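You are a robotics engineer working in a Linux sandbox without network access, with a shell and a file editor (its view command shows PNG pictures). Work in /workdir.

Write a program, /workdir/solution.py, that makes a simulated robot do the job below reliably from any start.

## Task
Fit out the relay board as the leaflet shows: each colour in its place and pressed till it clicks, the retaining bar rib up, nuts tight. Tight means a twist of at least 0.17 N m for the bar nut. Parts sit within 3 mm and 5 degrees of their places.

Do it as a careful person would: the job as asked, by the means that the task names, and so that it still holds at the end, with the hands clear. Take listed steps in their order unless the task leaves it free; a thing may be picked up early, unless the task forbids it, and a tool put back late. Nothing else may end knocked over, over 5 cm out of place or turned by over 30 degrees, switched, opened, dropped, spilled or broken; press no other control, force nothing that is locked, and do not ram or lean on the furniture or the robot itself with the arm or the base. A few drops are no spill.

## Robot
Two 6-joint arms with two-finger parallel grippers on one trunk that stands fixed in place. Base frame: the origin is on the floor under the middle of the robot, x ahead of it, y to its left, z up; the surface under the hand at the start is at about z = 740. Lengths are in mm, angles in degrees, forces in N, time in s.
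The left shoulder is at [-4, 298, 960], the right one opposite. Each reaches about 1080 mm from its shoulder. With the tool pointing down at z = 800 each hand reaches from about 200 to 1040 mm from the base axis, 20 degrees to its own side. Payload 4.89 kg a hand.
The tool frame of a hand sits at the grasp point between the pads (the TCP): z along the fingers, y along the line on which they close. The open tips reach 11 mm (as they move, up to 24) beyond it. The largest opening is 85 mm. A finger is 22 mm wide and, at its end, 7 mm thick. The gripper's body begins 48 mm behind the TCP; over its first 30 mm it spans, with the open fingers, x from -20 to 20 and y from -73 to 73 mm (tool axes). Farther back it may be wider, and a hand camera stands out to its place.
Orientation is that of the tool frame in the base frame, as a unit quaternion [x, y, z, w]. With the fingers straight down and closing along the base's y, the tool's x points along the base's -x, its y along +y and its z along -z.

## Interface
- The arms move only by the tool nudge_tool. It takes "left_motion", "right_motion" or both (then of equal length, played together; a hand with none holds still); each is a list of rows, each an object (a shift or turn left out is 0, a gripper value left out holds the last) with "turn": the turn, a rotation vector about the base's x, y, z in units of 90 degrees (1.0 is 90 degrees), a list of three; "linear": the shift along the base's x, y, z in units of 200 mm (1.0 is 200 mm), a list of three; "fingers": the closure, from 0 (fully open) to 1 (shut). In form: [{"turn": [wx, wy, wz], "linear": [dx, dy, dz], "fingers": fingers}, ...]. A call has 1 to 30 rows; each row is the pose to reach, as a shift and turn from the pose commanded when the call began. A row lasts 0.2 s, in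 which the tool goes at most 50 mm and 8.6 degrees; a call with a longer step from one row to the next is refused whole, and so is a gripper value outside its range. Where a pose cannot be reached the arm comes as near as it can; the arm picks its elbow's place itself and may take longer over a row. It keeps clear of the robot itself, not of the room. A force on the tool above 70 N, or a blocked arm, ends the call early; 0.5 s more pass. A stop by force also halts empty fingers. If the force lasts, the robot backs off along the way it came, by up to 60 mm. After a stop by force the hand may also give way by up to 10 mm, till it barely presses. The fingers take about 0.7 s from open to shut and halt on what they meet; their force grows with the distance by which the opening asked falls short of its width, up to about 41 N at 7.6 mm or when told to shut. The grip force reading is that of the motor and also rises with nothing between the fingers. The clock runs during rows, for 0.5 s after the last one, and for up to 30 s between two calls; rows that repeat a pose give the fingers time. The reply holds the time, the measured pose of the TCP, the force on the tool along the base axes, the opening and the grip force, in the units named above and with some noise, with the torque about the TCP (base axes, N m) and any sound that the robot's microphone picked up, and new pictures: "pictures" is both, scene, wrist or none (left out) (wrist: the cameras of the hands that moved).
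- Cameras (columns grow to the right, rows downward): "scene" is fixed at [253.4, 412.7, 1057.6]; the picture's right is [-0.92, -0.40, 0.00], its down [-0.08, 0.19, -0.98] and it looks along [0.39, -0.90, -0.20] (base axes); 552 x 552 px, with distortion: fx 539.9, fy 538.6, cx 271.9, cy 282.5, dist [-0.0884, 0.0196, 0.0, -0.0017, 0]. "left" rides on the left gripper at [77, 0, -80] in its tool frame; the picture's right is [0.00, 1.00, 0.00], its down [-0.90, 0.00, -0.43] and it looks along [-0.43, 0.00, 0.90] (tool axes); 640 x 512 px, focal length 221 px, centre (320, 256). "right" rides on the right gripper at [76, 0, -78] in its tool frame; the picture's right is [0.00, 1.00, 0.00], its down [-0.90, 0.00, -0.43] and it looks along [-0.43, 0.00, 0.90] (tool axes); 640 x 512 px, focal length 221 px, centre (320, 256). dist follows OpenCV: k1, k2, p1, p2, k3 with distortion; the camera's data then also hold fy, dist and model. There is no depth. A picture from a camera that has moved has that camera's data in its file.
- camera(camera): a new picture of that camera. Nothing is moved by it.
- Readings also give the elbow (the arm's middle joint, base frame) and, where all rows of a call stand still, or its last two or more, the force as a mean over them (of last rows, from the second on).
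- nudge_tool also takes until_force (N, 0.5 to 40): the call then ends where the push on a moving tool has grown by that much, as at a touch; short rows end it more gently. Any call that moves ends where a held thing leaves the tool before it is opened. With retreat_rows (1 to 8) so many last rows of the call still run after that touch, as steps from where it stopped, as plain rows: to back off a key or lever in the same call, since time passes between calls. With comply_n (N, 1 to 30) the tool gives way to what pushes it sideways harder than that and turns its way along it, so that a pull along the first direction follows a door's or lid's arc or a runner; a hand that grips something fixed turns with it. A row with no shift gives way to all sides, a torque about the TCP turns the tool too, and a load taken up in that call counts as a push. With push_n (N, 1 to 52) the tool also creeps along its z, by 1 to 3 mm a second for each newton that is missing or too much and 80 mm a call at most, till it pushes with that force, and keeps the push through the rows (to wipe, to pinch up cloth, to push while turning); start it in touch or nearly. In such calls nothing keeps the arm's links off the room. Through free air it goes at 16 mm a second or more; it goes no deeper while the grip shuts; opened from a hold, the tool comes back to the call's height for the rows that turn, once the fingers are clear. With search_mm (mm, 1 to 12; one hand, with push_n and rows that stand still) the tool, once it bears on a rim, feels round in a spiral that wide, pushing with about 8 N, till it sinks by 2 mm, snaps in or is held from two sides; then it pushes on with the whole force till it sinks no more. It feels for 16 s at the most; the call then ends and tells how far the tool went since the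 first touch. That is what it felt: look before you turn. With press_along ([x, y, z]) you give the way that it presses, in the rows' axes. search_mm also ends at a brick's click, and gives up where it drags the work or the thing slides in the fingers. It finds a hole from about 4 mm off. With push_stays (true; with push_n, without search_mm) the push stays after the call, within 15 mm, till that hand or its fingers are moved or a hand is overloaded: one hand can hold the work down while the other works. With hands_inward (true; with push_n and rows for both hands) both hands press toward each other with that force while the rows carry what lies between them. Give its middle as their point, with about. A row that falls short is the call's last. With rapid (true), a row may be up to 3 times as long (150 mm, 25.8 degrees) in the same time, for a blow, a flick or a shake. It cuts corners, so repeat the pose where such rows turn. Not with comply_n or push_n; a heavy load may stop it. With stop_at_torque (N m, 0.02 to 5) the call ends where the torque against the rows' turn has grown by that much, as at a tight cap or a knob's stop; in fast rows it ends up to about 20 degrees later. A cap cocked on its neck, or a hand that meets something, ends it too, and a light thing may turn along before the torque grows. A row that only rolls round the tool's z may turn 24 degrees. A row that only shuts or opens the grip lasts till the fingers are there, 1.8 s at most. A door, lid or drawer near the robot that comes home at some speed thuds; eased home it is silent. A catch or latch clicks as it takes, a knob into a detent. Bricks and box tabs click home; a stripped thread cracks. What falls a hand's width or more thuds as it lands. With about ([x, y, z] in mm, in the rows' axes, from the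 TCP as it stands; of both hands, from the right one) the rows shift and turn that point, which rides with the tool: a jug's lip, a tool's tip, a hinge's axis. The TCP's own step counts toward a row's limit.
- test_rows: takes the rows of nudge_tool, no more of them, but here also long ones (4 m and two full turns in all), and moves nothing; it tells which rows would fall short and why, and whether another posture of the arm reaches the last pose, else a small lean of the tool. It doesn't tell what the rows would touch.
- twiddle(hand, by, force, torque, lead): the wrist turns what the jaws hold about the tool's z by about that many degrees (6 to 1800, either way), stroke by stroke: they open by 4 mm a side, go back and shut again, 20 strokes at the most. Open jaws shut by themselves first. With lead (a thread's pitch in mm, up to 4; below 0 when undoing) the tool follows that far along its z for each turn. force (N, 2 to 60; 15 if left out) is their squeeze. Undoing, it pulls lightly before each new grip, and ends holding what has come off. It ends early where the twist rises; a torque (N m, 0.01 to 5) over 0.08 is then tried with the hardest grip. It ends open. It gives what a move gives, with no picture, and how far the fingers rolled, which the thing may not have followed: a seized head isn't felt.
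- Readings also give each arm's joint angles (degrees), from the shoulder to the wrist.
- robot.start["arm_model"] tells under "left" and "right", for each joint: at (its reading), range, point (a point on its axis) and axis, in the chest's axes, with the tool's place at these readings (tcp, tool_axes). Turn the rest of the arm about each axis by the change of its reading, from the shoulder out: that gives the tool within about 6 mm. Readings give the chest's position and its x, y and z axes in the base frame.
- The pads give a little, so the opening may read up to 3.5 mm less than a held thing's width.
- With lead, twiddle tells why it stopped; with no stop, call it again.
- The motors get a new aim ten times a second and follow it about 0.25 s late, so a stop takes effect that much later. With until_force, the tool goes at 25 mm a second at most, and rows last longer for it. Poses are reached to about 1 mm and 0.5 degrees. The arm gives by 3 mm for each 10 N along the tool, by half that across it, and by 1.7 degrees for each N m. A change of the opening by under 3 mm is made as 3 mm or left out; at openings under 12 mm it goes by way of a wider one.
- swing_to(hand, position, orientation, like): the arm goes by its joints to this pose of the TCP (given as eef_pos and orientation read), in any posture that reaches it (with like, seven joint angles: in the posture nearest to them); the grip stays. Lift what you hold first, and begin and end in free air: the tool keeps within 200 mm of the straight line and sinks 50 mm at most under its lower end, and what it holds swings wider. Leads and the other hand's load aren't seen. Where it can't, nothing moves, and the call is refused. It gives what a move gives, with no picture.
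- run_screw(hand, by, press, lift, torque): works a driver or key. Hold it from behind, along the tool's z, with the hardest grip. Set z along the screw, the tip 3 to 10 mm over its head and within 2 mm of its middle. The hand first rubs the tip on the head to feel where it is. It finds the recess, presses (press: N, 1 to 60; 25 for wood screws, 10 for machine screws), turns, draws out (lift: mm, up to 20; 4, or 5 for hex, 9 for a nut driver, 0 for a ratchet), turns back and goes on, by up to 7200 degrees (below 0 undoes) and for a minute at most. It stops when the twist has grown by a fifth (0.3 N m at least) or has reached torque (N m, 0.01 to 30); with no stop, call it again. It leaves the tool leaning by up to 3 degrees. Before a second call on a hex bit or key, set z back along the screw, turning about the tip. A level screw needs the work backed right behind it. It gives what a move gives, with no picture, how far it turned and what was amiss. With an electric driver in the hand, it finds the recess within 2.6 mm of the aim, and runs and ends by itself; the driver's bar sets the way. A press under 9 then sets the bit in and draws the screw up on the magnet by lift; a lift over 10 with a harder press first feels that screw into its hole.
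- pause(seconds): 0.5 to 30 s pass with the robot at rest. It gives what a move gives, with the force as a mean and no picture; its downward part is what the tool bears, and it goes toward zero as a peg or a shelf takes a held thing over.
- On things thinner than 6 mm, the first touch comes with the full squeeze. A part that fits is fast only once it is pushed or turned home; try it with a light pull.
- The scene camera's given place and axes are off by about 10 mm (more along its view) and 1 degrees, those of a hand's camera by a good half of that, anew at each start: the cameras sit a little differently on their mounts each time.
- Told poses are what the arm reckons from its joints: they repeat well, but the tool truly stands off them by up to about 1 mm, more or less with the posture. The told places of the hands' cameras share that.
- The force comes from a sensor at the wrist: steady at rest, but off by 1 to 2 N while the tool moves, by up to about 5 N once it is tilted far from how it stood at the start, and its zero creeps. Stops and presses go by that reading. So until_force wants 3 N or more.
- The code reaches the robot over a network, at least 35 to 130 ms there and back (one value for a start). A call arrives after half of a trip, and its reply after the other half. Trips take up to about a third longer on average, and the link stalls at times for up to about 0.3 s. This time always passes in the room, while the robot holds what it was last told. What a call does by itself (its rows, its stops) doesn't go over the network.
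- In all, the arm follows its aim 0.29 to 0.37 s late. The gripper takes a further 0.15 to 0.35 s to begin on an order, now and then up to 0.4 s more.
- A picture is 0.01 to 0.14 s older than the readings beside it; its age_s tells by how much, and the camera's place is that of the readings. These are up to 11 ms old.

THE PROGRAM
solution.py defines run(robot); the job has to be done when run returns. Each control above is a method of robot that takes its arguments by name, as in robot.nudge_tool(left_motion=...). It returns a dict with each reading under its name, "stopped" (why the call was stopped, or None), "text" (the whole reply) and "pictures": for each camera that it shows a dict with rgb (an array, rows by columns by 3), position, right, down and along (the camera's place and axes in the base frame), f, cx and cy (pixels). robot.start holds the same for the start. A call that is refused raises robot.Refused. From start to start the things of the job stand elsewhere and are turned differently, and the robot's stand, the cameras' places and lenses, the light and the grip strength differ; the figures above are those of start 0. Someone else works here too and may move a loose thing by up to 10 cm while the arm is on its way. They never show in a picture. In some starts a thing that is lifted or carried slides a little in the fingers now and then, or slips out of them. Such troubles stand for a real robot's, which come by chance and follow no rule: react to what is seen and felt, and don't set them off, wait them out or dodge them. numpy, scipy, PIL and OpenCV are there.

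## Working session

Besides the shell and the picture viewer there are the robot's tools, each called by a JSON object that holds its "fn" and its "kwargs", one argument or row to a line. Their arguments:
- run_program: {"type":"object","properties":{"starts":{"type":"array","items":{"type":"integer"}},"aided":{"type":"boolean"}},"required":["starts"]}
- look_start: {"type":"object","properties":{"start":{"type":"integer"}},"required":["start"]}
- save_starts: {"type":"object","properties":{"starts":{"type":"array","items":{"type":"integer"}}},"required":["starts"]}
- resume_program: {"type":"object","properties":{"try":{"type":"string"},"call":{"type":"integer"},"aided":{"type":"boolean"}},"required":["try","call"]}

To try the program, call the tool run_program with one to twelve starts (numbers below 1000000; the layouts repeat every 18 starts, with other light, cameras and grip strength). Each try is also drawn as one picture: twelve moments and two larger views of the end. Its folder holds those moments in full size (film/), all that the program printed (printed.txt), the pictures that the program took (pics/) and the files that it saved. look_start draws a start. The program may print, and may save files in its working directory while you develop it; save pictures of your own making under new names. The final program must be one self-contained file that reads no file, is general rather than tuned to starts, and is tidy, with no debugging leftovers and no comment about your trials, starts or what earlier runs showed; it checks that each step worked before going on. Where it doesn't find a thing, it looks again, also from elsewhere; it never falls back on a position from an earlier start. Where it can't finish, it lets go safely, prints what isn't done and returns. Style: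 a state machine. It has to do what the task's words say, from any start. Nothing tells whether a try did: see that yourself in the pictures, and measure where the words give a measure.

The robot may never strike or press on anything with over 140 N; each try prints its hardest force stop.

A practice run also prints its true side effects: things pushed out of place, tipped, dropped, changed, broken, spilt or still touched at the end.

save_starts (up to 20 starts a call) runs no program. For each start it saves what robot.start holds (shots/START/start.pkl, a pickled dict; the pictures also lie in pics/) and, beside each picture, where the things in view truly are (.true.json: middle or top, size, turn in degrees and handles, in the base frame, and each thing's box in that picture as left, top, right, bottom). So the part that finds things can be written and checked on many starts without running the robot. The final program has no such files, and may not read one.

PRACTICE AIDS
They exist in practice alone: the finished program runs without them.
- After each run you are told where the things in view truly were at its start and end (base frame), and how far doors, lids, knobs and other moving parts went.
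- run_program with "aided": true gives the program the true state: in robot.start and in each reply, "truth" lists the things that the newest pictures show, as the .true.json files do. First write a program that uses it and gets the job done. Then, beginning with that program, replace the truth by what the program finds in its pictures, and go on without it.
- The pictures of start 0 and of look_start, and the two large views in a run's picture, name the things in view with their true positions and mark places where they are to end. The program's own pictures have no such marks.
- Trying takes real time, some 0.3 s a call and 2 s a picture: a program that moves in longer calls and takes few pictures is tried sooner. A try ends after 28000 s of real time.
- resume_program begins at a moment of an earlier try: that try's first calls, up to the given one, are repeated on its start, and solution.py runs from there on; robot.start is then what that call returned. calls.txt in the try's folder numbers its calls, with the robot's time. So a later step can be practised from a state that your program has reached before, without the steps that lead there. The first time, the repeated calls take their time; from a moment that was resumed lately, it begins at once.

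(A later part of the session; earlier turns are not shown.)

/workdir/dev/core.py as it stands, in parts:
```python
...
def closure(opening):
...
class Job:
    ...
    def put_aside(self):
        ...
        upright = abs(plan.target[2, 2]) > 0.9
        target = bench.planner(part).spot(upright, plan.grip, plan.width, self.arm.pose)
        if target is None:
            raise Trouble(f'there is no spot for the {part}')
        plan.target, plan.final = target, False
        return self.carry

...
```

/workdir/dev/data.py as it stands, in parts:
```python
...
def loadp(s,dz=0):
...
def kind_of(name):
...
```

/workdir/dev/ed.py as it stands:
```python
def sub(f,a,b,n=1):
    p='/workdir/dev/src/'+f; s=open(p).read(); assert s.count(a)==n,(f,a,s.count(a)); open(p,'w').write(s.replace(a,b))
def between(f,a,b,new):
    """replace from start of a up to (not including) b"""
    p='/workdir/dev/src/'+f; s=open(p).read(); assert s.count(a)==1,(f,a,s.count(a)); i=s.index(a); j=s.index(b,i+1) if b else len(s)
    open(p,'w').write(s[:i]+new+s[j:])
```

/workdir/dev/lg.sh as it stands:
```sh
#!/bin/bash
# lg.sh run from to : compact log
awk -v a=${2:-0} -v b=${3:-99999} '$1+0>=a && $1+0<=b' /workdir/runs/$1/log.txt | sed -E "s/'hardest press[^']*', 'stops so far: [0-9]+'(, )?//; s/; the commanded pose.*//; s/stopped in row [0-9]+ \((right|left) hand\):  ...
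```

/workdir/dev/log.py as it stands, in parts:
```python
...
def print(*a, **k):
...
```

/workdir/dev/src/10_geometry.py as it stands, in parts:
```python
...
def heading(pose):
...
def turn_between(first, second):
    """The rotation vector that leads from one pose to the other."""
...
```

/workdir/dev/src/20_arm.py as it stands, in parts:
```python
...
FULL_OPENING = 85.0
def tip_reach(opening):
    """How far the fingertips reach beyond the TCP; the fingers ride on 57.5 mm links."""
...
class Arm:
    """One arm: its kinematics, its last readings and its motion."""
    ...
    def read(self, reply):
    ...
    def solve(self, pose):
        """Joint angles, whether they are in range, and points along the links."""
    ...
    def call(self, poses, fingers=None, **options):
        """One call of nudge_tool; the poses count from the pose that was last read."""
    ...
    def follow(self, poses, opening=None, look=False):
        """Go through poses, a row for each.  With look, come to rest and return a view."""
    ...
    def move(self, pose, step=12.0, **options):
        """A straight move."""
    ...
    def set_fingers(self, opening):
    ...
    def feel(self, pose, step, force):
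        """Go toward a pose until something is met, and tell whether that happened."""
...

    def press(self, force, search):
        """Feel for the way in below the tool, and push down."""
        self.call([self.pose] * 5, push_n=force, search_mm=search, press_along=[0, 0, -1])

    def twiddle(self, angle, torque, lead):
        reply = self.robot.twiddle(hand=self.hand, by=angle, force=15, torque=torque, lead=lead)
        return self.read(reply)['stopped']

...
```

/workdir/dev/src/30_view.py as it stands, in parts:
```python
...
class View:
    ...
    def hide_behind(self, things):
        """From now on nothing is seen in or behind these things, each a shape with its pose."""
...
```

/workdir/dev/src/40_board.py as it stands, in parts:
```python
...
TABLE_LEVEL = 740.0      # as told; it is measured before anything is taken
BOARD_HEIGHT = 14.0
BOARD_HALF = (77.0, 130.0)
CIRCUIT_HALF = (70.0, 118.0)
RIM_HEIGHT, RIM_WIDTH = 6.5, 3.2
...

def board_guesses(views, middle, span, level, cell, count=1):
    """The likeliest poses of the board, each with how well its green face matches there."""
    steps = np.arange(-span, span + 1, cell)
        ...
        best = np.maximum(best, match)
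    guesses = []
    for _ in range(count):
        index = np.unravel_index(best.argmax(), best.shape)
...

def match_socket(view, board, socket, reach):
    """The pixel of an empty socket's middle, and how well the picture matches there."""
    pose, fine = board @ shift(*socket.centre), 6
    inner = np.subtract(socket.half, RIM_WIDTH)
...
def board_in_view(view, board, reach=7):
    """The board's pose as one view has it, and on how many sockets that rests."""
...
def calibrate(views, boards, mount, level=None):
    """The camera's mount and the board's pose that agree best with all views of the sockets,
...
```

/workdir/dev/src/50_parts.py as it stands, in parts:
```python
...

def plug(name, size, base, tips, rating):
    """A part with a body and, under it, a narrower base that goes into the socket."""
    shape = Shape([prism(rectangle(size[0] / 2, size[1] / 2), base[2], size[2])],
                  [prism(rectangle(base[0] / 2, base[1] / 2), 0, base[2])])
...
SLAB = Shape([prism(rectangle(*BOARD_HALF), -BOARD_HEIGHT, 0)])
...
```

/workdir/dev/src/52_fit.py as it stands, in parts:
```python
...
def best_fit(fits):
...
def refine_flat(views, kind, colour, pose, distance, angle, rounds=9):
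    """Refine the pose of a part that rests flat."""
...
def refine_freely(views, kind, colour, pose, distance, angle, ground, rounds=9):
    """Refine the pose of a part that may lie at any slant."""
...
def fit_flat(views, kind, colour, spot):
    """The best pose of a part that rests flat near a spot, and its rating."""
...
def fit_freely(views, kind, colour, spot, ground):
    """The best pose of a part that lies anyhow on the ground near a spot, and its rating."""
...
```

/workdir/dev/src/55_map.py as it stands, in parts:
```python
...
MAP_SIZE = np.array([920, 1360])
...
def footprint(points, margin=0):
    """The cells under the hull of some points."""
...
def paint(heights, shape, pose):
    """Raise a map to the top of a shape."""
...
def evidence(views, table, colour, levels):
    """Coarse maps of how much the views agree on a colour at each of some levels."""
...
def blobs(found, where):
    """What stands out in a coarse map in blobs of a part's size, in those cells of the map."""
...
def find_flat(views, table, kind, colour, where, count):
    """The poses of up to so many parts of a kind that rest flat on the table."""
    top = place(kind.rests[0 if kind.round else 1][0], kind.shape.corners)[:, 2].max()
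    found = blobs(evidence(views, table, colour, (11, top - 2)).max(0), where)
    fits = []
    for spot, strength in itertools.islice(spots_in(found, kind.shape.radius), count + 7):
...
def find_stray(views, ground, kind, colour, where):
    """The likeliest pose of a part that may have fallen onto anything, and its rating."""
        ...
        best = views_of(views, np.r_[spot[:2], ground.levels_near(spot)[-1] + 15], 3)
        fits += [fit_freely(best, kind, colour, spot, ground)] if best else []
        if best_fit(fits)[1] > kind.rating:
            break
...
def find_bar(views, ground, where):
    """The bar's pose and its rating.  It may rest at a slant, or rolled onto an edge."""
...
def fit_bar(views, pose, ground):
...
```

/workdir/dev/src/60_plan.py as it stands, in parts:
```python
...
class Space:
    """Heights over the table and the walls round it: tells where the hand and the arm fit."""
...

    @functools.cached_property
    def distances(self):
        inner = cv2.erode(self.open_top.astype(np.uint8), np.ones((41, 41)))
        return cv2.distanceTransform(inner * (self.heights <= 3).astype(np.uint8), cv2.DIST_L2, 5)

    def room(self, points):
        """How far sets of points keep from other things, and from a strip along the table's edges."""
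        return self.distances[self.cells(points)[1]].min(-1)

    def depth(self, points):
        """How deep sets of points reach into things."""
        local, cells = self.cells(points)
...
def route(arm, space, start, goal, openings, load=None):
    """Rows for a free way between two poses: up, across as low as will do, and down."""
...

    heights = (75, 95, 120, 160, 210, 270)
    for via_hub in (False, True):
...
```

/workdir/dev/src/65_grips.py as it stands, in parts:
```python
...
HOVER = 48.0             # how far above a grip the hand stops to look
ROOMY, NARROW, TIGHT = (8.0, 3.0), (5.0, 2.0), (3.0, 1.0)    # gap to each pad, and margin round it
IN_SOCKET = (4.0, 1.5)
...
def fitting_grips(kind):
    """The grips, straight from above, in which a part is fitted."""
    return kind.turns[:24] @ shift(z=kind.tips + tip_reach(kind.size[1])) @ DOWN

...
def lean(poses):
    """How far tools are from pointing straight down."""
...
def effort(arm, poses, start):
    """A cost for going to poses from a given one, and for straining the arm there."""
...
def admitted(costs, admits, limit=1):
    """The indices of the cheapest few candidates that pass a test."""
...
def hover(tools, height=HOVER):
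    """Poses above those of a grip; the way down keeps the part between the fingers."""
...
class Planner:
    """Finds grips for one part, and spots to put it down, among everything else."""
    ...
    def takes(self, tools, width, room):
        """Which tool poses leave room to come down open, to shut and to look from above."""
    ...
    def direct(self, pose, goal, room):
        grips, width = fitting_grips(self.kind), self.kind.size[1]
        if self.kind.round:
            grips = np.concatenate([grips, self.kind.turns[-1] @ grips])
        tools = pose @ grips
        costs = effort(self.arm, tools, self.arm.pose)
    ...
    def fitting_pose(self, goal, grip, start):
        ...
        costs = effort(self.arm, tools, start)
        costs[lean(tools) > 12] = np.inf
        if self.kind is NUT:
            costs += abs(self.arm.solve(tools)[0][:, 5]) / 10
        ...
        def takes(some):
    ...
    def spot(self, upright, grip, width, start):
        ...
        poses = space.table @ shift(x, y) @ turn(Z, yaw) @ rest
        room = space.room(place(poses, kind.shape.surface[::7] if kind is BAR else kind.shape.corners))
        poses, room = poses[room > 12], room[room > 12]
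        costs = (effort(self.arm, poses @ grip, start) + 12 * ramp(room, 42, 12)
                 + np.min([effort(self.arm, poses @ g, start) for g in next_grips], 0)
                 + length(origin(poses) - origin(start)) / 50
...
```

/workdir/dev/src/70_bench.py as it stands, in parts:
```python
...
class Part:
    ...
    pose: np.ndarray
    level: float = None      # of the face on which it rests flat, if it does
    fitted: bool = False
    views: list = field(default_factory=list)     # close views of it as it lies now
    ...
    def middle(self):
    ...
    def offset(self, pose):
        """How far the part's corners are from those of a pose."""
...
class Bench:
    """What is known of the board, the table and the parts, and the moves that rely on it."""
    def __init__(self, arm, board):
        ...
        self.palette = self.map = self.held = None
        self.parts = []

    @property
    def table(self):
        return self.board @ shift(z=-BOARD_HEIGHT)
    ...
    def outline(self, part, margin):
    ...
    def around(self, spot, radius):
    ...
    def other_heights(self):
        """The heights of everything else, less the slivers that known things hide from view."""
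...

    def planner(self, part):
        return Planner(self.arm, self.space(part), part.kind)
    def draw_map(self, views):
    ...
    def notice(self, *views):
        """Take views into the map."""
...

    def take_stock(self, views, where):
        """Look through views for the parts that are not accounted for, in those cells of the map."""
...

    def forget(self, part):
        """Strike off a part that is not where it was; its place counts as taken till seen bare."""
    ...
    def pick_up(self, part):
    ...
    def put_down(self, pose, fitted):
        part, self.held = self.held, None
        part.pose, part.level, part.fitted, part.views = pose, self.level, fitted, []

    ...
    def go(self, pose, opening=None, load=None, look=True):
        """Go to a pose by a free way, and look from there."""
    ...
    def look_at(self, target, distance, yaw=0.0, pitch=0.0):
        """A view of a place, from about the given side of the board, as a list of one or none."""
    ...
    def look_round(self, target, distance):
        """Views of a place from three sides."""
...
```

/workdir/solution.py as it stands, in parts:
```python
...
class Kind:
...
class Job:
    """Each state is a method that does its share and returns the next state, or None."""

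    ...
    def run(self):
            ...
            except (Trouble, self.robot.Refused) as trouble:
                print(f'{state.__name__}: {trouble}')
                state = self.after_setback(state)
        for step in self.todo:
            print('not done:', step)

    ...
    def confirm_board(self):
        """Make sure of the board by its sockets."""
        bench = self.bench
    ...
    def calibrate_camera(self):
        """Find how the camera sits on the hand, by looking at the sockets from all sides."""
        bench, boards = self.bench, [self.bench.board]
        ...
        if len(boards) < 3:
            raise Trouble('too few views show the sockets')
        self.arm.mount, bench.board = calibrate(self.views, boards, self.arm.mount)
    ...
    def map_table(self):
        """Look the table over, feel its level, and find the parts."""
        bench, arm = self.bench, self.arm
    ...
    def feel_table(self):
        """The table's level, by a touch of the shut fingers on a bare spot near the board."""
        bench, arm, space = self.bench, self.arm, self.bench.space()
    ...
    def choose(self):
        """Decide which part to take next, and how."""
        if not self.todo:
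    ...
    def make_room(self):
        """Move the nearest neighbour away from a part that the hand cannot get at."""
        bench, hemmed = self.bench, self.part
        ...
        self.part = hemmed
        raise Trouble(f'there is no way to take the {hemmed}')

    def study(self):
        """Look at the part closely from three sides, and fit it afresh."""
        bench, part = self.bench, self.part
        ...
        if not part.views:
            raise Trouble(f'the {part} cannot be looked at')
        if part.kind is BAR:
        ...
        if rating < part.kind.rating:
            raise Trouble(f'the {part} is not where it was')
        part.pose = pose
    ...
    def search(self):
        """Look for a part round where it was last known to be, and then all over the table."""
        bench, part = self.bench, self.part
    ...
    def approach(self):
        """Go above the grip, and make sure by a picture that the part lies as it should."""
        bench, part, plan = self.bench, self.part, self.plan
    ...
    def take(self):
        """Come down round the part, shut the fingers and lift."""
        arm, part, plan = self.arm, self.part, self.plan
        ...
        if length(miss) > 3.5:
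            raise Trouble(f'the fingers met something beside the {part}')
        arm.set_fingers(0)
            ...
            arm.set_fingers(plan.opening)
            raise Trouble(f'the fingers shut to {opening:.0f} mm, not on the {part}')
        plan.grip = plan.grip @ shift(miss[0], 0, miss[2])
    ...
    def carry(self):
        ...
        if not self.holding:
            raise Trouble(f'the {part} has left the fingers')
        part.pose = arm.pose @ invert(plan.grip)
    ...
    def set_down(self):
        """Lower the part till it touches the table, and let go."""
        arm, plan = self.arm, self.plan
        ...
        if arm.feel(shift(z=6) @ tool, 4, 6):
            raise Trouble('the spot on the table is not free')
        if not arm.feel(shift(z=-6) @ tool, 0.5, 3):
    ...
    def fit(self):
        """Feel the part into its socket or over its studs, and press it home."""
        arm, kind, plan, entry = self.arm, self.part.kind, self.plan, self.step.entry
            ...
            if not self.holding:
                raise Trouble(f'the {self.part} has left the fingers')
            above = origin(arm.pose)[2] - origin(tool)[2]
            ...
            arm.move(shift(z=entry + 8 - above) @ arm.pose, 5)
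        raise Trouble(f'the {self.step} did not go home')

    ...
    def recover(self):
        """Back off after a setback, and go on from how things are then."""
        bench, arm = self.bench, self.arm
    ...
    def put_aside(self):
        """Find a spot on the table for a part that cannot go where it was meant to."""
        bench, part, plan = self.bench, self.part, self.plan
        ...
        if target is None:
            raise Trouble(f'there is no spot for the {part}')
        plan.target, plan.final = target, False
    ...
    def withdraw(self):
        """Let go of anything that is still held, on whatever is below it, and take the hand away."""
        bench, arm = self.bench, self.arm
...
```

```bash
cd /workdir && dev/py - <<'EOF'
from ed import *
# ---- board guess
sub('40_board.py','''def board_guesses(views, middle, span, level, cell, count=1):
    """The likeliest poses of the board, each with how well its green face matches there."""''','''def guess_board(views, middle, span, level, cell, ruled_out=()):
    """The likeliest pose of the board, and how well its green face matches there."""''')
between('40_board.py','''    guesses = []
    for _ in range(count):''','''

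def match_socket''','''    for spot in ruled_out:
        best[length(points - spot) < 100] = -1
    index = np.unravel_index(best.argmax(), best.shape)
    return shift(*points[index]) @ turn(Z, best_angle[index]), best[index]
''')
# ---- arm
sub('20_arm.py','''    def press(self, force, search):
        """Feel for the way in below the tool, and push down."""
        self.call([self.pose] * 5, push_n=force, search_mm=search, press_along=[0, 0, -1])
''','''    def press(self, force, search=None):
        """Push down, perhaps after feeling so far round for the way in."""
        options = {'search_mm': search} if search else {}
        self.call([self.pose] * 5, push_n=force, press_along=[0, 0, -1], **options)
''')
sub('20_arm.py','''        reply = self.robot.twiddle(hand=self.hand, by=angle, force=15, torque=torque, lead=lead)
        return self.read(reply)['stopped']''','''        """Turn a nut stroke by stroke, and tell whether the twist rose to the torque."""
        reply = self.robot.twiddle(hand=self.hand, by=angle, force=15, torque=torque, lead=lead)
        return 'rose to the torque' in (self.read(reply)['stopped'] or '')''')
# ---- route
sub('60_plan.py','heights = (75, 95, 120, 160, 210, 270)','heights = (75, 85, 95, 105, 115, 125, 140, 170, 210, 270)')
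sub('60_plan.py','''    @functools.cached_property
    def distances(self):
        inner = cv2.erode(self.open_top.astype(np.uint8), np.ones((41, 41)))
        return cv2.distanceTransform(inner * (self.heights <= 3).astype(np.uint8), cv2.DIST_L2, 5)

    def room(self, points):
        """How far sets of points keep from other things, and from a strip along the table's edges."""
        return self.distances[self.cells(points)[1]].min(-1)
''','''    def room(self, points):
        """How far sets of points keep from other things, and from the edges of the open top."""
        cells = self.cells(points)[1]
        return [cv2.distanceTransform(free.astype(np.uint8), cv2.DIST_L2, 5)[cells].min(-1)
                for free in (self.heights <= 3, self.open_top)]
''')
sub('65_grips.py','''        room = space.room(place(poses, kind.shape.surface[::7] if kind is BAR else kind.shape.corners))
        poses, room = poses[room > 12], room[room > 12]
        costs = (effort(self.arm, poses @ grip, start) + 12 * ramp(room, 42, 12)
''','''        room, inland = space.room(place(poses, kind.shape.probes if kind is BAR else kind.shape.corners))
        poses, room, inland = (some[(room > 12) & (inland > 32)] for some in (poses, room, inland))
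        costs = (effort(self.arm, poses @ grip, start) + 12 * ramp(room, 42, 12) + 10 * ramp(inland, 120, 32)
''')
# ---- bench
sub('70_bench.py','''    level: float = None      # of the face on which it rests flat, if it does
''','''    flat: bool = False       # it is known to rest flat on the table
''')
sub('70_bench.py','''        self.parts = []

''','''        self.parts = []
        self.clutter = np.zeros(MAP_SIZE, bool)      # where things stand that are no parts

''')
sub('70_bench.py','''    def planner(self, part):''','''    def ground(self):
        """What a fallen part may lie on: the table, the board and the fitted parts."""
        heights = np.zeros(MAP_SIZE, np.int16)
        paint(heights, SLAB, shift(z=BOARD_HEIGHT))
        for part in self.parts:
            if part.fitted:
                paint(heights, part.kind.shape, invert(self.table) @ part.pose)
        return Space(self.table, cv2.erode(heights, disc(2)), self.map.walls)

    def planner(self, part):''')
between('70_bench.py','''    def take_stock(self''','''    def forget(''','''    def missing(self):
        """How many parts of each kind and colour are not accounted for."""
        return (collections.Counter((step.kind, step.colour) for step in leaflet())
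                - collections.Counter((part.kind, part.colour) for part in self.parts))

    def vacant(self, where):
        """Those cells of the map in which a missing part could lie."""
        where = where & self.map.open_top & ~self.clutter
        for part in self.loose:
            where &= ~self.outline(part, 1)
        return where

    def enrol(self, part, where):
        """Take a part into the list if it lies in those cells of the map."""
        if (self.around(part.middle, 1) & where).any():
            self.parts.append(part)

    def take_stock(self, views):
        """Find the bar, and the parts that rest flat on the table."""
        where = ~footprint(rectangle(*BOARD_HALF))
        self.retrieve(views, BAR, 'metal', self.map.open_top, 0.0)
        for (kind, colour), count in self.missing().items():
            vacant = self.vacant(where)
            for pose in find_flat(views, self.table, kind, colour, vacant, count * (kind is not BAR)):
                self.enrol(Part(kind, colour, pose, flat=True), vacant)
        if not self.missing():
            self.clutter = self.other_heights() > 5

    def retrieve(self, views, kind, colour, where, doubt):
        """Look through views for a part, however it lies, and tell whether it was found."""
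        count, ground = len(self.parts), self.ground()
        self.screen(views)
        if kind is BAR:
            where = self.map.open_top
            pose, rating = find_bar(views, ground, where)
        else:
            where = self.vacant(where)
            pose, rating = find_stray(views, ground, kind, colour, where)
        if rating > kind.rating - doubt:
            self.enrol(Part(kind, colour, pose), where)
        return len(self.parts) > count

    def screen(self, views, subject=None):
        """Let views know which fitted parts stand in the way."""
        for view in views:
            view.hide_behind([(part.kind.shape, part.pose) for part in self.parts
                              if part.fitted and part is not subject])
        return views

''')
sub('70_bench.py','''        part.pose, part.level, part.fitted, part.views = pose, self.level, fitted, []''','''        part.pose, part.flat, part.fitted, part.views = pose, not fitted and part.kind is not BAR, fitted, []''')
sub('55_map.py','''    found = blobs(evidence(views, table, colour, (11, top - 2)).max(0), where)
''','''    found = blobs(evidence(views, table, colour, (11, top - 2)).max(0), where)
''')
sub('70_bench.py','''            vacant = self.vacant(where)
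            for pose in find_flat(views, self.table, kind, colour, vacant, count * (kind is not BAR)):
''','''            vacant = self.vacant(where)
            for pose in [] if kind is BAR else find_flat(views, self.table, kind, colour, vacant, count):
''')
sub('55_map.py','''        fits += [fit_freely(best, kind, colour, spot, ground)] if best else []
''','''        pose, rating = fit_freely(best, kind, colour, spot, ground) if best else (None, 0.0)
        if rating > 0 and where[ground.cells(kind.middle(pose)[None])[1]]:
            fits.append((pose, rating))
''')
EOF
cat > dev/src/80_job.py <<'EOF'


# --------------------------------------------------------------------------- the state machine

PUSH = {RELAY: 32, FUSE: 32, TERMINAL: 32, PILLAR: 12, BAR: 12, NUT: 8}     # N
NUT_LEAD = 1.0
NUT_TORQUE = 0.33        # N m asked of the wrist, which leaves well over the 0.17 that is due
SETBACKS = 14            # allowed for each step


class Job:
    """Each state is a method that does its share and returns the next state, or None."""

    def __init__(self, robot):
        self.robot = robot
        self.arms = [Arm(robot, hand) for hand in ('right', 'left')]
        self.overviews = [arm.view() for arm in self.arms]
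        self.ruled_out = []      # places that seemed to hold what was sought, and did not
        self.views = []
        self.todo = leaflet()
        self.bench = self.arm = self.part = self.plan = None
        self.setbacks = self.vain_searches = 0

    def run(self):
        state = self.find_board
        while state:
            try:
                state = state()
            except (Trouble, self.robot.Refused) as trouble:
                print(f'{state.__name__}: {trouble}')
                state = self.after_setback(state)
        for step in self.todo:
            print('not done:', step)

    def after_setback(self, state):
        self.setbacks += 1
        if state == self.withdraw:
            return None
        if self.setbacks > SETBACKS:
            return self.withdraw
        return self.recover if self.bench and self.bench.parts else self.find_board

    @property
    def step(self):
        return self.todo[0]

    @property
    def goal(self):
        return self.bench.board @ self.step.place

    @property
    def doubt(self):
        """How far a sighting's rating may fall short; it grows while a part cannot be found."""
        return min(0.2 + 0.07 * self.vain_searches, 0.45)

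    @property
    def holding(self):
        return -4 < self.arm.opening - self.plan.width < 2.5

    @property
    def height(self):
        """How far the held part is above its target."""
        return origin(self.arm.pose)[2] - origin(self.plan.target @ self.plan.grip)[2]

    # getting to know the bench

    def find_board(self):
        """Find the board in the hands' pictures, going toward the likeliest place until sure."""
        for _ in range(8):
            board, match = guess_board(self.overviews, (650, 0), 750, TABLE_LEVEL + BOARD_HEIGHT, 5.0,
                                       self.ruled_out)
            self.arms.sort(key=lambda arm: length(origin(board) - arm.shoulder))
            arm = self.arms[0]
            way = np.r_[origin(board)[:2], TABLE_LEVEL + 340] - origin(arm.pose)
            far = length(way[:2]) > 110
            way[:2] *= 110 / max(length(way[:2]), 110)
            if match < 0.7 and far and arm.solve(shift(*way) @ arm.pose)[1]:
                self.overviews.append(arm.move(shift(*way) @ arm.pose, 30, look=True))
            elif match < 0.55:
                self.ruled_out.append(origin(board))
            else:
                self.arm = arm
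                self.bench = Bench(arm, board @ turn(Z, 180 * (board[:3, 0] @ origin(board) < 0)))
                return self.park_other_arm
        raise Trouble('the board is not in sight')

    def park_other_arm(self):
        """Draw the arm that is farther from the board out of the way."""
        idle, space = self.arms[1], self.bench.space()
        for x, y in ((380, 420), (330, 330), (380, 200)):
            parked = shift(x, -y * idle.side, TABLE_LEVEL + 310) @ DOWN
            way = route(idle, space, idle.pose, parked, [FULL_OPENING])
            if way is not None:
                idle.follow(way)
                break
        return self.confirm_board

    def confirm_board(self):
        """Make sure of the board by its sockets."""
        bench = self.bench
        for yaw in (0, 60, -60):
            for view in bench.look_at(origin(bench.board), 260, yaw):
                guess, _ = guess_board([view], origin(bench.board), 190, origin(bench.board)[2], 2.0)
                board, sockets = best_fit(board_in_view(view, guess @ turn(Z, angle)) for angle in (0, 180))
                if sockets >= 5:
                    bench.board, self.views = board, [view]
                    return self.calibrate_camera
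                self.overviews.append(view)
        self.ruled_out.append(origin(bench.board))
        raise Trouble('that is not the board')

    def calibrate_camera(self):
        """Find how the camera sits on the hand, by looking at the sockets from all sides."""
        bench, boards = self.bench, [self.bench.board]
        for yaw, pitch in ((-80, 20), (-140, 0), (0, 22), (0, -20), (80, 20), (130, 0)):
            for view in bench.look_at(origin(bench.board), 205, yaw, pitch):
                board, sockets = board_in_view(view, bench.board, 14)
                if sockets >= 4:
                    self.views.append(view)
                    boards.append(board)
        if len(boards) < 3:
            raise Trouble('too few views show the sockets')
        self.arm.mount, bench.board = calibrate(self.views, boards, self.arm.mount)
        return self.map_table

    def map_table(self):
        """Look the table over, feel its level, and find the parts."""
        bench, arm = self.bench, self.arm
        views = self.views + bench.look_over()
        bench.draw_map(views)
        level = self.feel_table() + BOARD_HEIGHT
        arm.mount, bench.board = calibrate(views, [bench.board] * len(views), arm.mount, level)
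        bench.draw_map(views)
        bench.take_stock(views)
        self.views, self.ruled_out = [], []
        return self.choose

    def feel_table(self):
        """The table's level, by a touch of the shut fingers on a bare spot near the board."""
        bench, arm, space = self.bench, self.arm, self.bench.space()
        x, y, yaw = grid(np.arange(-200.0, 180, 10), np.arange(-300.0, 300, 10), (0, 90, -90))
        tools = bench.table @ shift(x, y, tip_reach(0) + 2) @ turn(Z, yaw) @ DOWN
        room, inland = space.room(origin(tools)[:, None])
        costs = np.hypot(x, y) + abs(yaw) / 3 + 300 * ramp(np.minimum(room, inland - 20), 32, 12)
        for k in admitted(costs, lambda some: Planner(arm, space, None).takes(tools[some], 0, ROOMY)):
            bench.go(hover(tools[k]), 1, look=False)
            arm.feel(hover(tools[k], 5), 4, 6)
            met = arm.feel(hover(tools[k], -8), 0.5, 3.5)
            level = origin(arm.pose)[2] - tip_reach(0)
            arm.move(hover(tools[k]))
            if met and abs(level - bench.level) < 4:
                return level
        return bench.level

    # choosing and finding the next part

    def choose(self):
        """Decide which part to take next, and how."""
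        self.part = None
        if not self.todo:
            return self.withdraw
        bench, step = self.bench, self.step
        parts = [part for part in bench.loose if (part.kind, part.colour) == (step.kind, step.colour)]
        parts.sort(key=lambda part: length(part.middle - origin(self.goal)))
        if not parts:
            return self.search
        circuit = footprint(rectangle(*CIRCUIT_HALF))
        on_board = [part for part in bench.loose if (bench.outline(part, 0) & circuit).any()]
        choices = [(part, self.goal if part in parts else None) for part in on_board or parts]
        for part, goal in choices:
            if (part.flat or part.views) and self.adopt(part, goal, ROOMY, NARROW):
                return self.approach
            if not part.views:
                self.part = part
                return self.study
        for part, goal in choices:
            if self.adopt(part, goal, TIGHT):
                return self.approach
        self.part = choices[0][0]
        return self.make_room

    def adopt(self, part, goal, *rooms):
        self.part, self.plan = part, self.bench.planner(part).plan(part.pose, goal, rooms)
        return self.plan is not None

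    def make_room(self):
        """Move the nearest neighbour away from a part that the hand cannot get at."""
        bench, hemmed = self.bench, self.part
        near = [part for part in bench.loose
                if part is not hemmed and (bench.outline(part, 0) & bench.around(hemmed.middle, 110)).any()]
        for part in sorted(near, key=lambda part: length(part.middle - hemmed.middle)):
            planner = bench.planner(part)
            planner.space.open_top = planner.space.open_top & ~bench.around(hemmed.middle, 110)
            self.part, self.plan = part, planner.plan(part.pose, None, (ROOMY, NARROW, TIGHT))
            if self.plan:
                return self.approach if part.flat or part.views else self.study
        self.part = hemmed
        raise Trouble(f'there is no way to take the {hemmed}')

    def study(self):
        """Look at the part closely from three sides, and fit it afresh."""
        bench, part, ground = self.bench, self.part, self.bench.ground()
        part.views = bench.screen(bench.look_round(part.middle, 240 if part.kind is BAR else 195))
        if not part.views:
            raise Trouble(f'the {part} cannot be looked at')
        if part.kind is BAR:
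            pose, rating = fit_bar(part.views, part.pose, ground)
        else:
            sighting = (part.views, part.kind, part.colour)
            pose, rating = fit_flat(*sighting, np.r_[part.middle[:2], bench.level])
            slanted = best_fit([fit_freely(*sighting, part.middle, ground),
                                refine_freely(*sighting, part.pose, 2, 8, ground)])
            part.flat = rating > slanted[1] - 0.07 and ground.depth(place(pose, part.kind.shape.probes)) < 1
            pose, rating = (pose, rating) if part.flat else slanted
        if rating < part.kind.rating - self.doubt:
            self.ruled_out.append(part.middle)
            raise Trouble(f'the {part} is not where it seemed to be')
        part.pose = pose
        return self.choose

    def search(self):
        """Look for a part round where it was last known to be, and then all over the table."""
        bench, lost = self.bench, self.part
        if lost in bench.loose:
            bench.forget(lost)
        sought, self.part = lost or self.step, None
        if not bench.missing()[sought.kind, sought.colour]:
            return self.choose
        where = bench.map.open_top.copy()
        for spot in self.ruled_out[-3:]:
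            where &= ~bench.around(spot, 12)
        if lost:
            spot = np.r_[lost.middle[:2], bench.level + BOARD_HEIGHT]
            if bench.retrieve(bench.look_round(spot, 250), lost.kind, lost.colour,
                              where & bench.around(spot, 190), self.doubt):
                return self.choose
        yaw = (0, 50, -50)[self.vain_searches % 3]
        if bench.retrieve(bench.look_over(yaw) + bench.look_round(origin(bench.board), 230),
                          sought.kind, sought.colour, where, self.doubt):
            return self.choose
        self.vain_searches += 1
        self.ruled_out = []
        raise Trouble(f'the {sought.colour} {sought.kind.name} is not to be seen')

    # handling a part

    def approach(self):
        """Go above the grip, and make sure by a picture that the part lies as it should."""
        bench, part, plan = self.bench, self.part, self.plan
        views = bench.screen([bench.go(hover(part.pose @ plan.grip), plan.opening)])
        if part.flat:
            pose, _ = refine_flat(views, part.kind, part.colour, part.pose, 2, 4)
        else:
            pose, _ = refine_freely(views + part.views, part.kind, part.colour, part.pose, 1, 2.5, bench.ground())
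        match = Match(views[0], part.kind, part.colour, pose)
        if match.share > 0.3 and match(pose) < part.kind.rating - (0.15 if part.flat else self.doubt + 0.1):
            raise Trouble(f'the {part} is not where it was')
        moved, part.pose = part.offset(pose), pose
        if moved > 6 or not bench.planner(part).takes((pose @ plan.grip)[None], plan.width,
                                                      (plan.room[0], TIGHT[1]))[0]:
            self.setbacks += 1
            return self.choose if self.setbacks <= SETBACKS else self.withdraw
        return self.take

    def take(self):
        """Come down round the part, shut the fingers and lift."""
        arm, part, plan = self.arm, self.part, self.plan
        tool = part.pose @ plan.grip
        arm.move(hover(tool, HOVER - 8), 6)
        arm.feel(tool, 2.5, 5)
        miss = place(invert(tool), origin(arm.pose)[None])[0]
        if length(miss) > 3.5:
            raise Trouble(f'the fingers met something beside the {part}')
        arm.set_fingers(0)
        if not self.holding:
            opening = arm.opening
            arm.set_fingers(plan.opening)
            raise Trouble(f'the fingers shut to {opening:.0f} mm, not on the {part}')
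        plan.grip = plan.grip @ shift(miss[0], 0, miss[2])
        self.bench.pick_up(part)
        arm.move(hover(tool), 8)
        return self.carry

    def carry(self):
        """Bring the part above its target, and see whether it has slid in the fingers."""
        bench, arm, part, plan = self.bench, self.arm, self.part, self.plan
        height = max(HOVER, self.step.entry + 20) if plan.final else HOVER
        view = bench.go(shift(z=height) @ plan.target @ plan.grip,
                        load=place(invert(plan.grip), part.kind.shape.surface))
        if not self.holding:
            raise Trouble(f'the {part} has left the fingers')
        part.pose = arm.pose @ invert(plan.grip)
        pose, rating = refine([view], part.kind, part.colour, part.pose, (2, 0, 2, 0, 4, 0), arm.pose)
        return self.fit if plan.final else self.set_down

    def set_down(self):
        """Lower the part till it touches the table, and let go."""
        arm, plan = self.arm, self.plan
        tool = plan.target @ plan.grip
        if arm.feel(shift(z=8) @ tool, 4, 6):
            raise Trouble('the spot on the table is not free')
        if not arm.feel(shift(z=-6) @ tool, 0.5, 3):
            raise Trouble(f'the {self.part} did not touch the table')
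        self.let_go(plan.target, ROOMY[0], False)
        return self.choose

    def let_go(self, pose, gap, fitted):
        self.arm.set_fingers(self.plan.width + 2 * gap)
        self.bench.put_down(pose, fitted)
        return self.arm.move(shift(z=HOVER) @ self.arm.pose, 10, look=fitted)

    def fit(self):
        """Feel the part into its socket or over its studs, and press it home."""
        arm, kind, plan, entry = self.arm, self.part.kind, self.plan, self.step.entry
        tool = plan.target @ plan.grip
        plug = entry == RIM_HEIGHT
        arm.sounds.clear()
        for search in (3, 5):
            if not arm.feel(shift(z=entry + 6) @ tool, 4, 6):
                arm.feel(shift(z=entry - 8) @ tool, 0.6, 4)
            on_stud = not plug and self.height < entry - 4
            if on_stud and self.height < entry - 7 and kind is not NUT:
                arm.feel(shift(z=-2) @ tool, 2, 4)
            if not on_stud or kind is not NUT and self.height > 2:
                arm.press(PUSH[kind], search)
            if not self.holding:
                raise Trouble(f'the {self.part} has left the fingers')
            if kind is NUT and self.height < entry - 3:
                return self.tighten
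            if self.height < 6 and (not plug or any('snap' in sound for sound in arm.sounds)):
                return self.check
            arm.move(shift(z=entry + 8 - self.height) @ arm.pose, 5)
        raise Trouble(f'the {self.step} did not go home')

    def tighten(self):
        """Run the nut down its stud until the twist rises; take it off again if it will not seat."""
        tight = any(self.arm.twiddle(1080, NUT_TORQUE, NUT_LEAD) for _ in range(4))
        if tight and self.height < 2.5:
            return self.check
        for _ in range(4):
            if not self.holding:
                self.arm.twiddle(-1080, 2 * NUT_TORQUE, -NUT_LEAD)
        raise Trouble('the nut did not seat')

    def check(self):
        """Let go, and make sure by pictures that the part stays in its place."""
        bench, part = self.bench, self.part

        def in_place(views):
            pose, rating = refine_flat(bench.screen(views, part), part.kind, part.colour, part.pose, 1, 0, 5)
            return rating > 0.5 and part.offset(pose) < 5

        view = self.let_go(self.plan.target, IN_SOCKET[0] + 2 * (part.kind is NUT), True)
        bench.notice(view)
        if not in_place([view]) and not in_place(bench.look_round(part.middle, 210)):
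            part.fitted = False
            raise Trouble(f'the {self.step} has not stayed there')
        print('done:', self.todo.pop(0))
        self.part, self.ruled_out = None, []
        self.setbacks = self.vain_searches = 0
        return self.choose

    # setbacks

    def recover(self):
        """Back off after a setback, and go on from how things are then."""
        bench, arm = self.bench, self.arm
        arm.read(self.robot.pause(seconds=1))
        if bench.held and not self.holding:
            self.part.pose = arm.pose @ invert(self.plan.grip)
            bench.forget(self.part)
        rise = max(bench.level + 110 - origin(arm.pose)[2], 0)
        if rise > 1:
            arm.move(hover(arm.pose, rise), 8)
        if self.part and self.part.fitted:
            self.todo.pop(0)
            self.part = None
        return self.put_aside if bench.held else self.search if self.todo else self.withdraw

    def put_aside(self):
        """Find a spot on the table for a part that cannot go where it was meant to."""
        bench, part, plan = self.bench, self.part, self.plan
        if not plan.final:
            taken = footprint(place(invert(bench.table) @ plan.target, part.kind.shape.corners), 15)
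            bench.map.heights[taken] = PILLAR.size[2]
        upright = abs(plan.target[2, 2]) > 0.9
        grip = plan.grip if plan.target[2, 2] > -0.9 else part.kind.turns[24] @ plan.grip
        target = bench.planner(part).spot(upright, grip, plan.width, self.arm.pose)
        if target is None:
            raise Trouble(f'there is no spot for the {part}')
        plan.grip, plan.target, plan.final = grip, target, False
        return self.carry

    def withdraw(self):
        """Let go of anything that is still held, on whatever is below it, and take the hand away."""
        bench, arm = self.bench, self.arm
        if bench is None:
            return None
        if bench.held:
            arm.feel(shift(z=bench.level - origin(arm.pose)[2]) @ arm.pose, 4, 4)
            self.let_go(arm.pose @ invert(self.plan.grip), NARROW[0], False)
        bench.look_at(origin(bench.board), 330)
        return None


def run(robot):
    Job(robot).run()
EOF
dev/build.sh; python3 -m pyflakes solution.py 2>&1 | head; W=260 dev/lg.sh 015_start2 985 1570 | grep -v "approach \[\|take \[\|finish_step\|carry \[\|refine" | cut -c1-330
```

```text
python3.13: No module named pyflakes
 991.2 . [760.2 403.5 853.2] op 15.6 F [0.3, -0.9, 1.3] ["TOUCH
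 998.0 . [759.9 402.7 802.8] op 15.6 F [0.3, 0.1, 0.8] ['went: [-0.3, -0.7, -50.3]', 'SANK
 998.0 fit [759.9 402.7 802.8] op 15.6 off [-0.2 -0.5 0. ] #320
 1001.9 PRINT done: white pillar on the left stud
 1001.9 choose white pillar at [1019.5 271.4 762.8] up 1.0 w16.0 (8.0, 3.0) lean 20>20 to [905.5 141.1 740.3] up 1 final False #322
 1026.7 . [902.4 142.3 769.8] op 16.1 F [0.8, -1.4, 0.8] ["TOUCH
 1030.1 set_down [903. 142.1 817.5] op 32.9 #332
 1030.1 choose white pillar at [905.5 141.1 762.8] up 1.0 w16.0 (8.0, 3.0) lean 0>0 to [912.7 250.2 754.2] up 1 final True #332
 1057.3 . [912.8 250. 811. ] op 16.1 F [-0.8, 0.2, 0.6] ["TOUCH
 1063.0 . [911.4 250.6 802.2] op 16.1 F [1.9, -0.7, 1.1] ['went: [-1.6, 0.1, 0.0]', 'SANK
 1063.0 fit [911.4 250.6 802.2] op 16.1 off [-1.7 0.7 0. ] #342
 1066.9 PRINT done: white pillar on the right stud
 1066.9 choose [911.1 250.3 849.8] op 24.7 #344
 1083.0 study [694.2 200.3 909.8] op 84.7 #347
 1083.0 choose metal bar at [703.8 194.2 759.7] up 1.0 w14.0 (8.0, 3.0) lean 3>0 to [836.3 326.5 799.2] up 1 final True #347
 1115.2 . [835.9 327. 829.8] op 13.9 F [-0.3, -0.5, 0.3] ["TOUCH
 1121.2 . [834.8 326.7 829.2] op 13.9 F [0.3, -0.6, 0.7] ['went: [-1.5, -0.4, -0.3]', 'SANK
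 1121.2 fit [834.8 326.7 829.2] op 13.9 off [-1.5 0.1 -1.1] #357
 1125.1 PRINT done: metal bar on the pillars
 1125.1 choose black nut at [739.5 93.7 748.3] up 1.0 w24.4 (8.0, 3.0) lean 0>0 to [759.9 402.9 804.2] up 1 final True #359
 1150.7 . [759.4 403. 836.6] op 23.3 F [-2.1, -1.4, -0.4] ["TOUCH
 1156.4 . [759.4 403.1 836.5] op 23.3 F [-1.4, -0.4, 1.4] ['went: [0.0, 0.1, -0.1]', 'SANK
 1156.4 fit [759.4 403.1 836.5] op 23.3 off [-0.4 0.2 5.5] #368
 1219.7 . [759.7 403.1 833.3] op 34.8 F [0.7, -0.9, 0.3] ['fingers rolled: 1060.0', 'strokes: 7']
 1281.3 . [759.2 402.8 830.3] op 34.8 F [0.2, -0.9, 0.7] ['fingers rolled: 900.0', 'strokes: 6']
 1317.5 . [760. 403.5 829.1] op 34.8 F [0.5, -1.0, -0.6] ['fingers rolled: 241.0', 'strokes: 4', 'stopped: the twist at the wrist rose to the torque asked for']
 1317.5 tighten [760. 403.5 829.1] op 34.8 #371
 1320.9 PRINT done: black nut on the left stud
 1320.9 choose black nut at [996.1 108.3 748.3] up 1.0 w24.4 (8.0, 3.0) lean 20>20 to [905.5 112.8 740.3] up 1 final False #373
 1349.2 . [897.7 114.7 768.6] op 24.5 F [1.7, -0.2, 1.1] ["TOUCH
 1352.9 set_down [897.7 114.6 816.7] op 41.3 #383
 1352.9 choose black nut at [905.5 112.8 748.3] up 1.0 w24.4 (8.0, 3.0) lean 0>0 to [912.7 250.2 804.2] up 1 final True #383
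 1375.5 . [912.2 250.3 836.5] op 24.5 F [0.0, -0.2, -0.3] ["TOUCH
 1392.8 . [912.6 250.5 835.2] op 22.8 F [20.4, -5.3, 8.1] ['went: [0.3, 0.2, -1.3]']
 1392.8 fit [912.6 250.5 835.2] op 22.8 off [-0.2 0.3 4.2] #392
 1458.5 . [912.8 249.6 833.5] op 34.8 F [0.5, -0.1, 1.0] ['fingers rolled: 1050.0', 'strokes: 7']
 1519.6 . [912.4 250.1 831.5] op 35.3 F [0.4, -0.1, 1.3] ['fingers rolled: 900.0', 'strokes: 6']
 1555.2 . [912.9 250.3 830.2] op 34.8 F [-0.1, -0.8, 0.2] ['fingers rolled: 241.0', 'strokes: 4', 'stopped: the twist at the wrist rose to the torque asked for']
 1555.2 tighten [912.9 250.3 830.2] op 34.8 #395
 1558.7 PRINT done: black nut on the right stud
 1558.7 choose [913.1 250.3 878.3] op 37.9 #397
 1561.9 withdraw [811.9 305.1 989.8] op 85.2 #398
```

```bash
cd /workdir && dev/py - <<'EOF'
from ed import *
between('50_parts.py','''    @functools.cached_property
    def turns(self):''','''

def plug(''','''    @functools.cached_property
    def turns(self):
        """The turns about its own z after which it looks the same."""
        return turn(Z, np.arange(0.0, 360, 15 if self.round else 180))

    def readings(self, pose):
        """The poses that a sighting may stand for: either end of a round part can be its top."""
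        if not self.round:
            return [pose]
        ways = [pose, pose @ shift(z=self.size[2]) @ turn(X, 180)]
        return sorted((way for way in ways if way[2, 2] > -0.6), key=lambda way: -way[2, 2])
''')
sub('65_grips.py','kind.turns[:24] @ shift(z=kind.tips','kind.turns @ shift(z=kind.tips')
sub('65_grips.py','''        if self.kind.round:
            grips = np.concatenate([grips, self.kind.turns[-1] @ grips])
''','')
sub('65_grips.py','''        costs[lean(tools) > 12] = np.inf
''','')
between('80_job.py','''    def adopt(self''','''    def study(''','''    def adopt(self, part, goal, rooms, away_from=None):
        """Make a plan for a part, and tell whether there is one."""
        self.part, planner = part, self.bench.planner(part)
        if away_from:
            planner.space.open_top = planner.space.open_top & ~self.bench.around(away_from.middle, 110)
        for pose in part.kind.readings(part.pose):
            self.plan = planner.plan(pose, goal, rooms)
            if self.plan:
                part.pose = pose
                return True
        return False

    def make_room(self):
        """Move the nearest neighbour away from a part that the hand cannot get at."""
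        bench, hemmed = self.bench, self.part
        near = [part for part in bench.loose
                if part is not hemmed and (bench.outline(part, 0) & bench.around(hemmed.middle, 110)).any()]
        for part in sorted(near, key=lambda part: length(part.middle - hemmed.middle)):
            if self.adopt(part, None, (ROOMY, NARROW, TIGHT), hemmed):
                return self.approach if part.flat or part.views else self.study
        self.part = hemmed
        raise Trouble(f'there is no way to take the {hemmed}')

''')
sub('80_job.py','self.adopt(part, goal, ROOMY, NARROW)','self.adopt(part, goal, (ROOMY, NARROW))')
sub('80_job.py','self.adopt(part, goal, TIGHT)','self.adopt(part, goal, (TIGHT,))')
between('80_job.py','''        grip = plan.grip if plan.target''','''        if target is None:
            raise Trouble(f'there is no spot''','''        target = bench.planner(part).spot(upright, plan.grip, plan.width, self.arm.pose)
''')
sub('80_job.py','plan.grip, plan.target, plan.final = grip, target, False','plan.target, plan.final = target, False')
EOF
cat > dev/log.py <<'EOF'


# ---- development logging
import pickle, time, traceback
np.set_printoptions(precision=1, suppress=True, linewidth=200)
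LOG = open('log.txt', 'w')
SHOTS = []
CLOCK = [0.0]
STATE, JOB, TRUTH = [''], [None], {}
def log(*a):
    print(f'{CLOCK[0]:7.1f}', *a, file=LOG, flush=True)
_read = Arm.read
def read(self, reply):
    r = _read(self, reply)
    CLOCK[0] = reply.get('clock', 0)
    extra = [l[:200] for l in reply.get('text', '').split('\n') if l and not l.startswith(('left', 'right', 'chest', 'clock', 'pictures', 'truth'))]
    if reply is not self.robot.start: Arm.calls = getattr(Arm, 'calls', 0) + 1
    if extra and reply is not self.robot.start: log('      .', origin(self.pose), 'op', self.opening, 'F', reply[self.hand + '_contact_force'], extra)
    return r
Arm.read = read
_view = Arm.view
def view(self):
    v = _view(self)
    ok, jpg = cv2.imencode('.png', np.asarray(self.reply['pictures'][self.hand]['rgb'])[..., ::-1])
    pic = {k: w for k, w in self.reply['pictures'][self.hand].items() if k != 'rgb'}
    v.number = len(SHOTS); SHOTS.append(0)
    job = JOB[0]; b = job and job.bench
    TRUTH['now'] = self.reply.get('truth') or []
    with open('views.pkl', 'ab') as f:
        pickle.dump(dict(n=v.number, png=jpg, picture=pic, tool=v.tool, opening=v.opening, mount=self.mount, state=STATE[0], clock=CLOCK[0], truth=self.reply.get('truth'),
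            part=job and job.part and (job.part.kind.name, job.part.colour, job.part.pose), plan=job and job.plan and dict(vars(job.plan)),
            parts=b and [(p.kind.name, p.colour, p.pose, p.flat, p.fitted, p is b.held) for p in b.parts], step=job and job.todo and (job.step.kind.name, job.step.colour),
            board=b and b.board, white=b and b.palette and b.palette.white), f)
    return v
Arm.view = view
def true_err(kind, colour, pose):
    key = {'bar': 'retaining', 'nut': 'bar nut', 'pillar': 'pillar'}.get(kind.name, f'{colour} {kind.name}')
    ts = [t for t in TRUTH.get('now', []) if key in t['name'] and 'centre' in t]
    if not ts or pose is None: return ''
    mid = kind.middle(pose); t = min(ts, key=lambda t: length(mid - t['centre']))
    return f"err {mid - t['centre']}"
_refine = refine
def refine(views, kind, colour, pose, spread, axes=np.eye(4), *a, **k):
    p, r = _refine(views, kind, colour, pose, spread, axes, *a, **k)
    if STATE[0] in ('approach', 'carry', 'check'):
        log(f'   refine {STATE[0]} {kind.name} v{views[0].number} {r:.2f} shift', (kind.middle(p) - kind.middle(pose)) @ axes[:3, :3], 'turn', turn_between(pose, p) @ axes[:3, :3], true_err(kind, colour, p))
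    return p, r
def spy(name):
    fn = globals()[name]
    def f(*a):
        p, r = fn(*a)
        if STATE[0] in ('search', 'study'):
            kind, colour = (BAR, 'metal') if 'bar' in name else (a[2], a[3]) if 'stray' in name else (a[1], a[2])
            if p is not None and not (STATE[0] == 'search' and name.startswith('fit')): log(f'   {name} {colour} {kind.name} v{a[0][0].number} {r:.2f} at', place(invert(JOB[0].bench.table), kind.middle(p)[None])[0], f'z-row {p[2, :3].round(2).tolist()}', true_err(kind, colour, p))
        return p, r
    globals()[name] = f
for _n in ('find_stray', 'find_bar', 'fit_bar', 'fit_flat', 'fit_freely'): spy(_n)
def wrap_state(name):
    fn = getattr(Job, name)
    @functools.wraps(fn)
    def state(self, *a):
        JOB[0] = self; STATE[0] = name; t0 = time.process_time()
        try:
            nxt = fn(self, *a)
        except Exception as e:
            log(name, 'RAISED', repr(e)[:100], 'call', getattr(Arm, 'calls', 0))
            if not isinstance(e, (Trouble, self.robot.Refused)): log(traceback.format_exc())
            if name == 'make_room' and self.bench.map:
                b = self.bench
                pickle.dump(dict(map=vars(b.map), board=b.board, hand=self.arm.hand, mount=self.arm.mount, pose=self.arm.pose, clutter=b.clutter, parts=[(p.kind.name, p.colour, p.pose, p.flat, p.fitted, p is self.part) for p in b.parts]), open('stuck.pkl', 'wb'))
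            raise
        info = ''
        if name in ('choose', 'make_room', 'put_aside') and self.plan and self.part and nxt in (self.approach, self.carry):
            p = self.plan; T = invert(self.bench.table)
            info = f'{self.part} at {place(T, self.part.middle[None])[0].round()} up {self.part.pose[2,2]:.1f} w{p.width:.0f} gap{p.room[0]:.0f} lean {lean(self.part.pose @ p.grip):.0f}>{lean(p.target @ p.grip):.0f} ' + ('FINAL' if p.final else f'to {origin(T @ p.target)[:2].round()} up {p.target[2,2]:.0f}')
        elif name == 'map_table':
            info = f'board {origin(self.bench.board)} {heading(self.bench.board):.2f} mount {origin(self.arm.mount)} parts {len(self.bench.parts)}'
        elif name == 'study': info = f'flat {self.part.flat}'
        elif name == 'fit': info = f'{self.part} off {(origin(self.arm.pose) - origin(self.plan.target @ self.plan.grip)) @ self.arm.pose[:3, :3]}'
        elif name == 'tighten': info = f'height {self.height:.1f}'
        elif self.arm: info = f'{origin(self.arm.pose)} op {self.arm.opening}'
        log(name, info, f'[{time.process_time() - t0:.1f}s #{getattr(Arm, "calls", 0)}]')
        return nxt
    setattr(Job, name, state)
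for _n, _f in list(vars(Job).items()):
    if callable(_f) and _f.__doc__ and _n not in ('feel_table', 'run', 'let_go', 'adopt', 'seen', 'in_hand'): wrap_state(_n)
_print = print
def print(*a, **k):
    if 'file' in k: return _print(*a, **k)
    log('PRINT', *a)
    if str(a[0]).startswith('not done') and not TRUTH.get('said'): _print(f'{CLOCK[0]:.0f}', str(' '.join(map(str, a)))[:90]); TRUTH['said'] = 1
EOF
cat > dev/stress.py <<'EOF'


# ---- development: drop parts on the board on purpose
RNG = np.random.default_rng(int(abs(time.time() * 1000)) % 100000)
DROPPED = set()
CHANCE = {'relay': 0.3, 'fuse': 0.4, 'terminal': 0.4, 'pillar': 0.5, 'bar': 0.6, 'nut': 0.5}
_carry = Job.carry
def carry(self):
    bench, arm, part, plan = self.bench, self.arm, self.part, self.plan
    if plan.final and id(self.step) not in DROPPED:
        DROPPED.add(id(self.step))
        if RNG.random() < CHANCE[part.kind.name]:
            goal = shift(z=max(HOVER, self.step.entry + 20)) @ plan.target @ plan.grip
            way = route(arm, bench.space(), arm.pose, goal, [round(arm.opening)], place(invert(plan.grip), part.kind.shape.surface))
            if way is not None:
                local = place(invert(bench.board), origin(way))
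                over = np.flatnonzero((abs(local[:, 0]) < 90) & (abs(local[:, 1]) < 140))
                k = max(int(RNG.choice(over)) - 1, 1)
                if k > 20: arm.follow(way[:k - 10]); way, k = way[k - 10:], 10
                poses = list(way[:k + 4]) + [way[:k + 4][-1]] * 2
                rows = [{'linear': ((origin(p) - origin(arm.pose)) / 200).tolist(), 'turn': (turn_between(arm.pose, p) / 90).tolist(), 'fingers': 1.0 if n < k else closure(plan.width + 10)} for n, p in enumerate(poses)]
                arm.read(self.robot.nudge_tool(**{arm.hand + '_motion': rows}))
                log('DROP', part, 'at', place(invert(bench.table), origin(arm.pose)[None])[0])
                raise Trouble('dropped on purpose')
    return _carry(self)
carry.__name__ = 'carry'
Job.carry = carry
SETBACKS = 7
_after = Job.after_setback
def after(self, state):
    if self.setbacks >= SETBACKS and self.bench and self.bench.parts and not self.bench.held and len(self.todo) > 1 and self.step.kind not in (PILLAR, BAR):
        log('SKIP', self.todo.pop(0)); _print('skipped a step')
        self.bench.parts = [p for p in self.bench.parts if p.fitted or p.flat or p.kind is BAR]
        self.setbacks = self.vain_searches = 0; self.part = None
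    return _after(self, state)
Job.after_setback = after
EOF
cat dev/build.sh; sed -i 's/fit_bar(views_of(d\[.views.\],bar.middle,4,110),bar.pose,b.level)/fit_bar(views_of(d["views"],bar.middle,4,110),bar.pose,b.ground())/' dev/plan_test.py
cat > dev/det.py <<'EOF'
from dbg import *
for s in map(int,sys.argv[1:]):
    d=loadp(s); d['board']=d['board']@shift(z=2.1)
    robot=types.SimpleNamespace(start=pickle.load(open(f'/workdir/shots/{s}/start.pkl','rb')))
    b=Bench(Arm(robot,d['hand']),d['board']); vs=[v for v in d['views'] if v.tag in('board','survey')]
    t0=time.time(); b.draw_map(vs); b.take_stock(vs); out=[]
    for p in b.parts:
        ts=[t for t in d['truth'] if kind_of(t['name'])==(p.kind,p.colour)]
        e=min(length((p.middle-t['centre'])[:2]) for t in ts)
        if e>2.5: out.append(f'{p} {e:.1f}')
    print(s,len(b.parts),out,round(time.time()-t0),flush=True)
EOF
dev/build.sh; (dev/py dev/det.py 0 1 2 3 4 5 6 7 8 > /tmp/p1.txt 2>&1 & dev/py dev/det.py 9 10 11 12 13 14 15 16 17 > /tmp/p2.txt 2>&1; wait); cat /tmp/p1.txt /tmp/p2.txt
```

```text
#!/bin/bash
# usage: build.sh [extra.py]   -> solution.py (with the extra appended) and dev/core.py
cd /workdir
cat dev/src/*.py > dev/core.py
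cat dev/core.py "$@" > solution.py
0 16 ['black nut 2.6'] 22
1 16 [] 34
2 16 [] 32
3 16 [] 26
4 16 [] 25
5 16 [] 31
6 16 [] 30
7 16 [] 31
8 16 [] 31
9 16 ['metal bar 5.1'] 24
10 16 [] 31
11 16 [] 34
12 16 [] 28
13 16 [] 26
14 16 [] 27
15 16 [] 30
16 16 [] 33
17 16 [] 33
```

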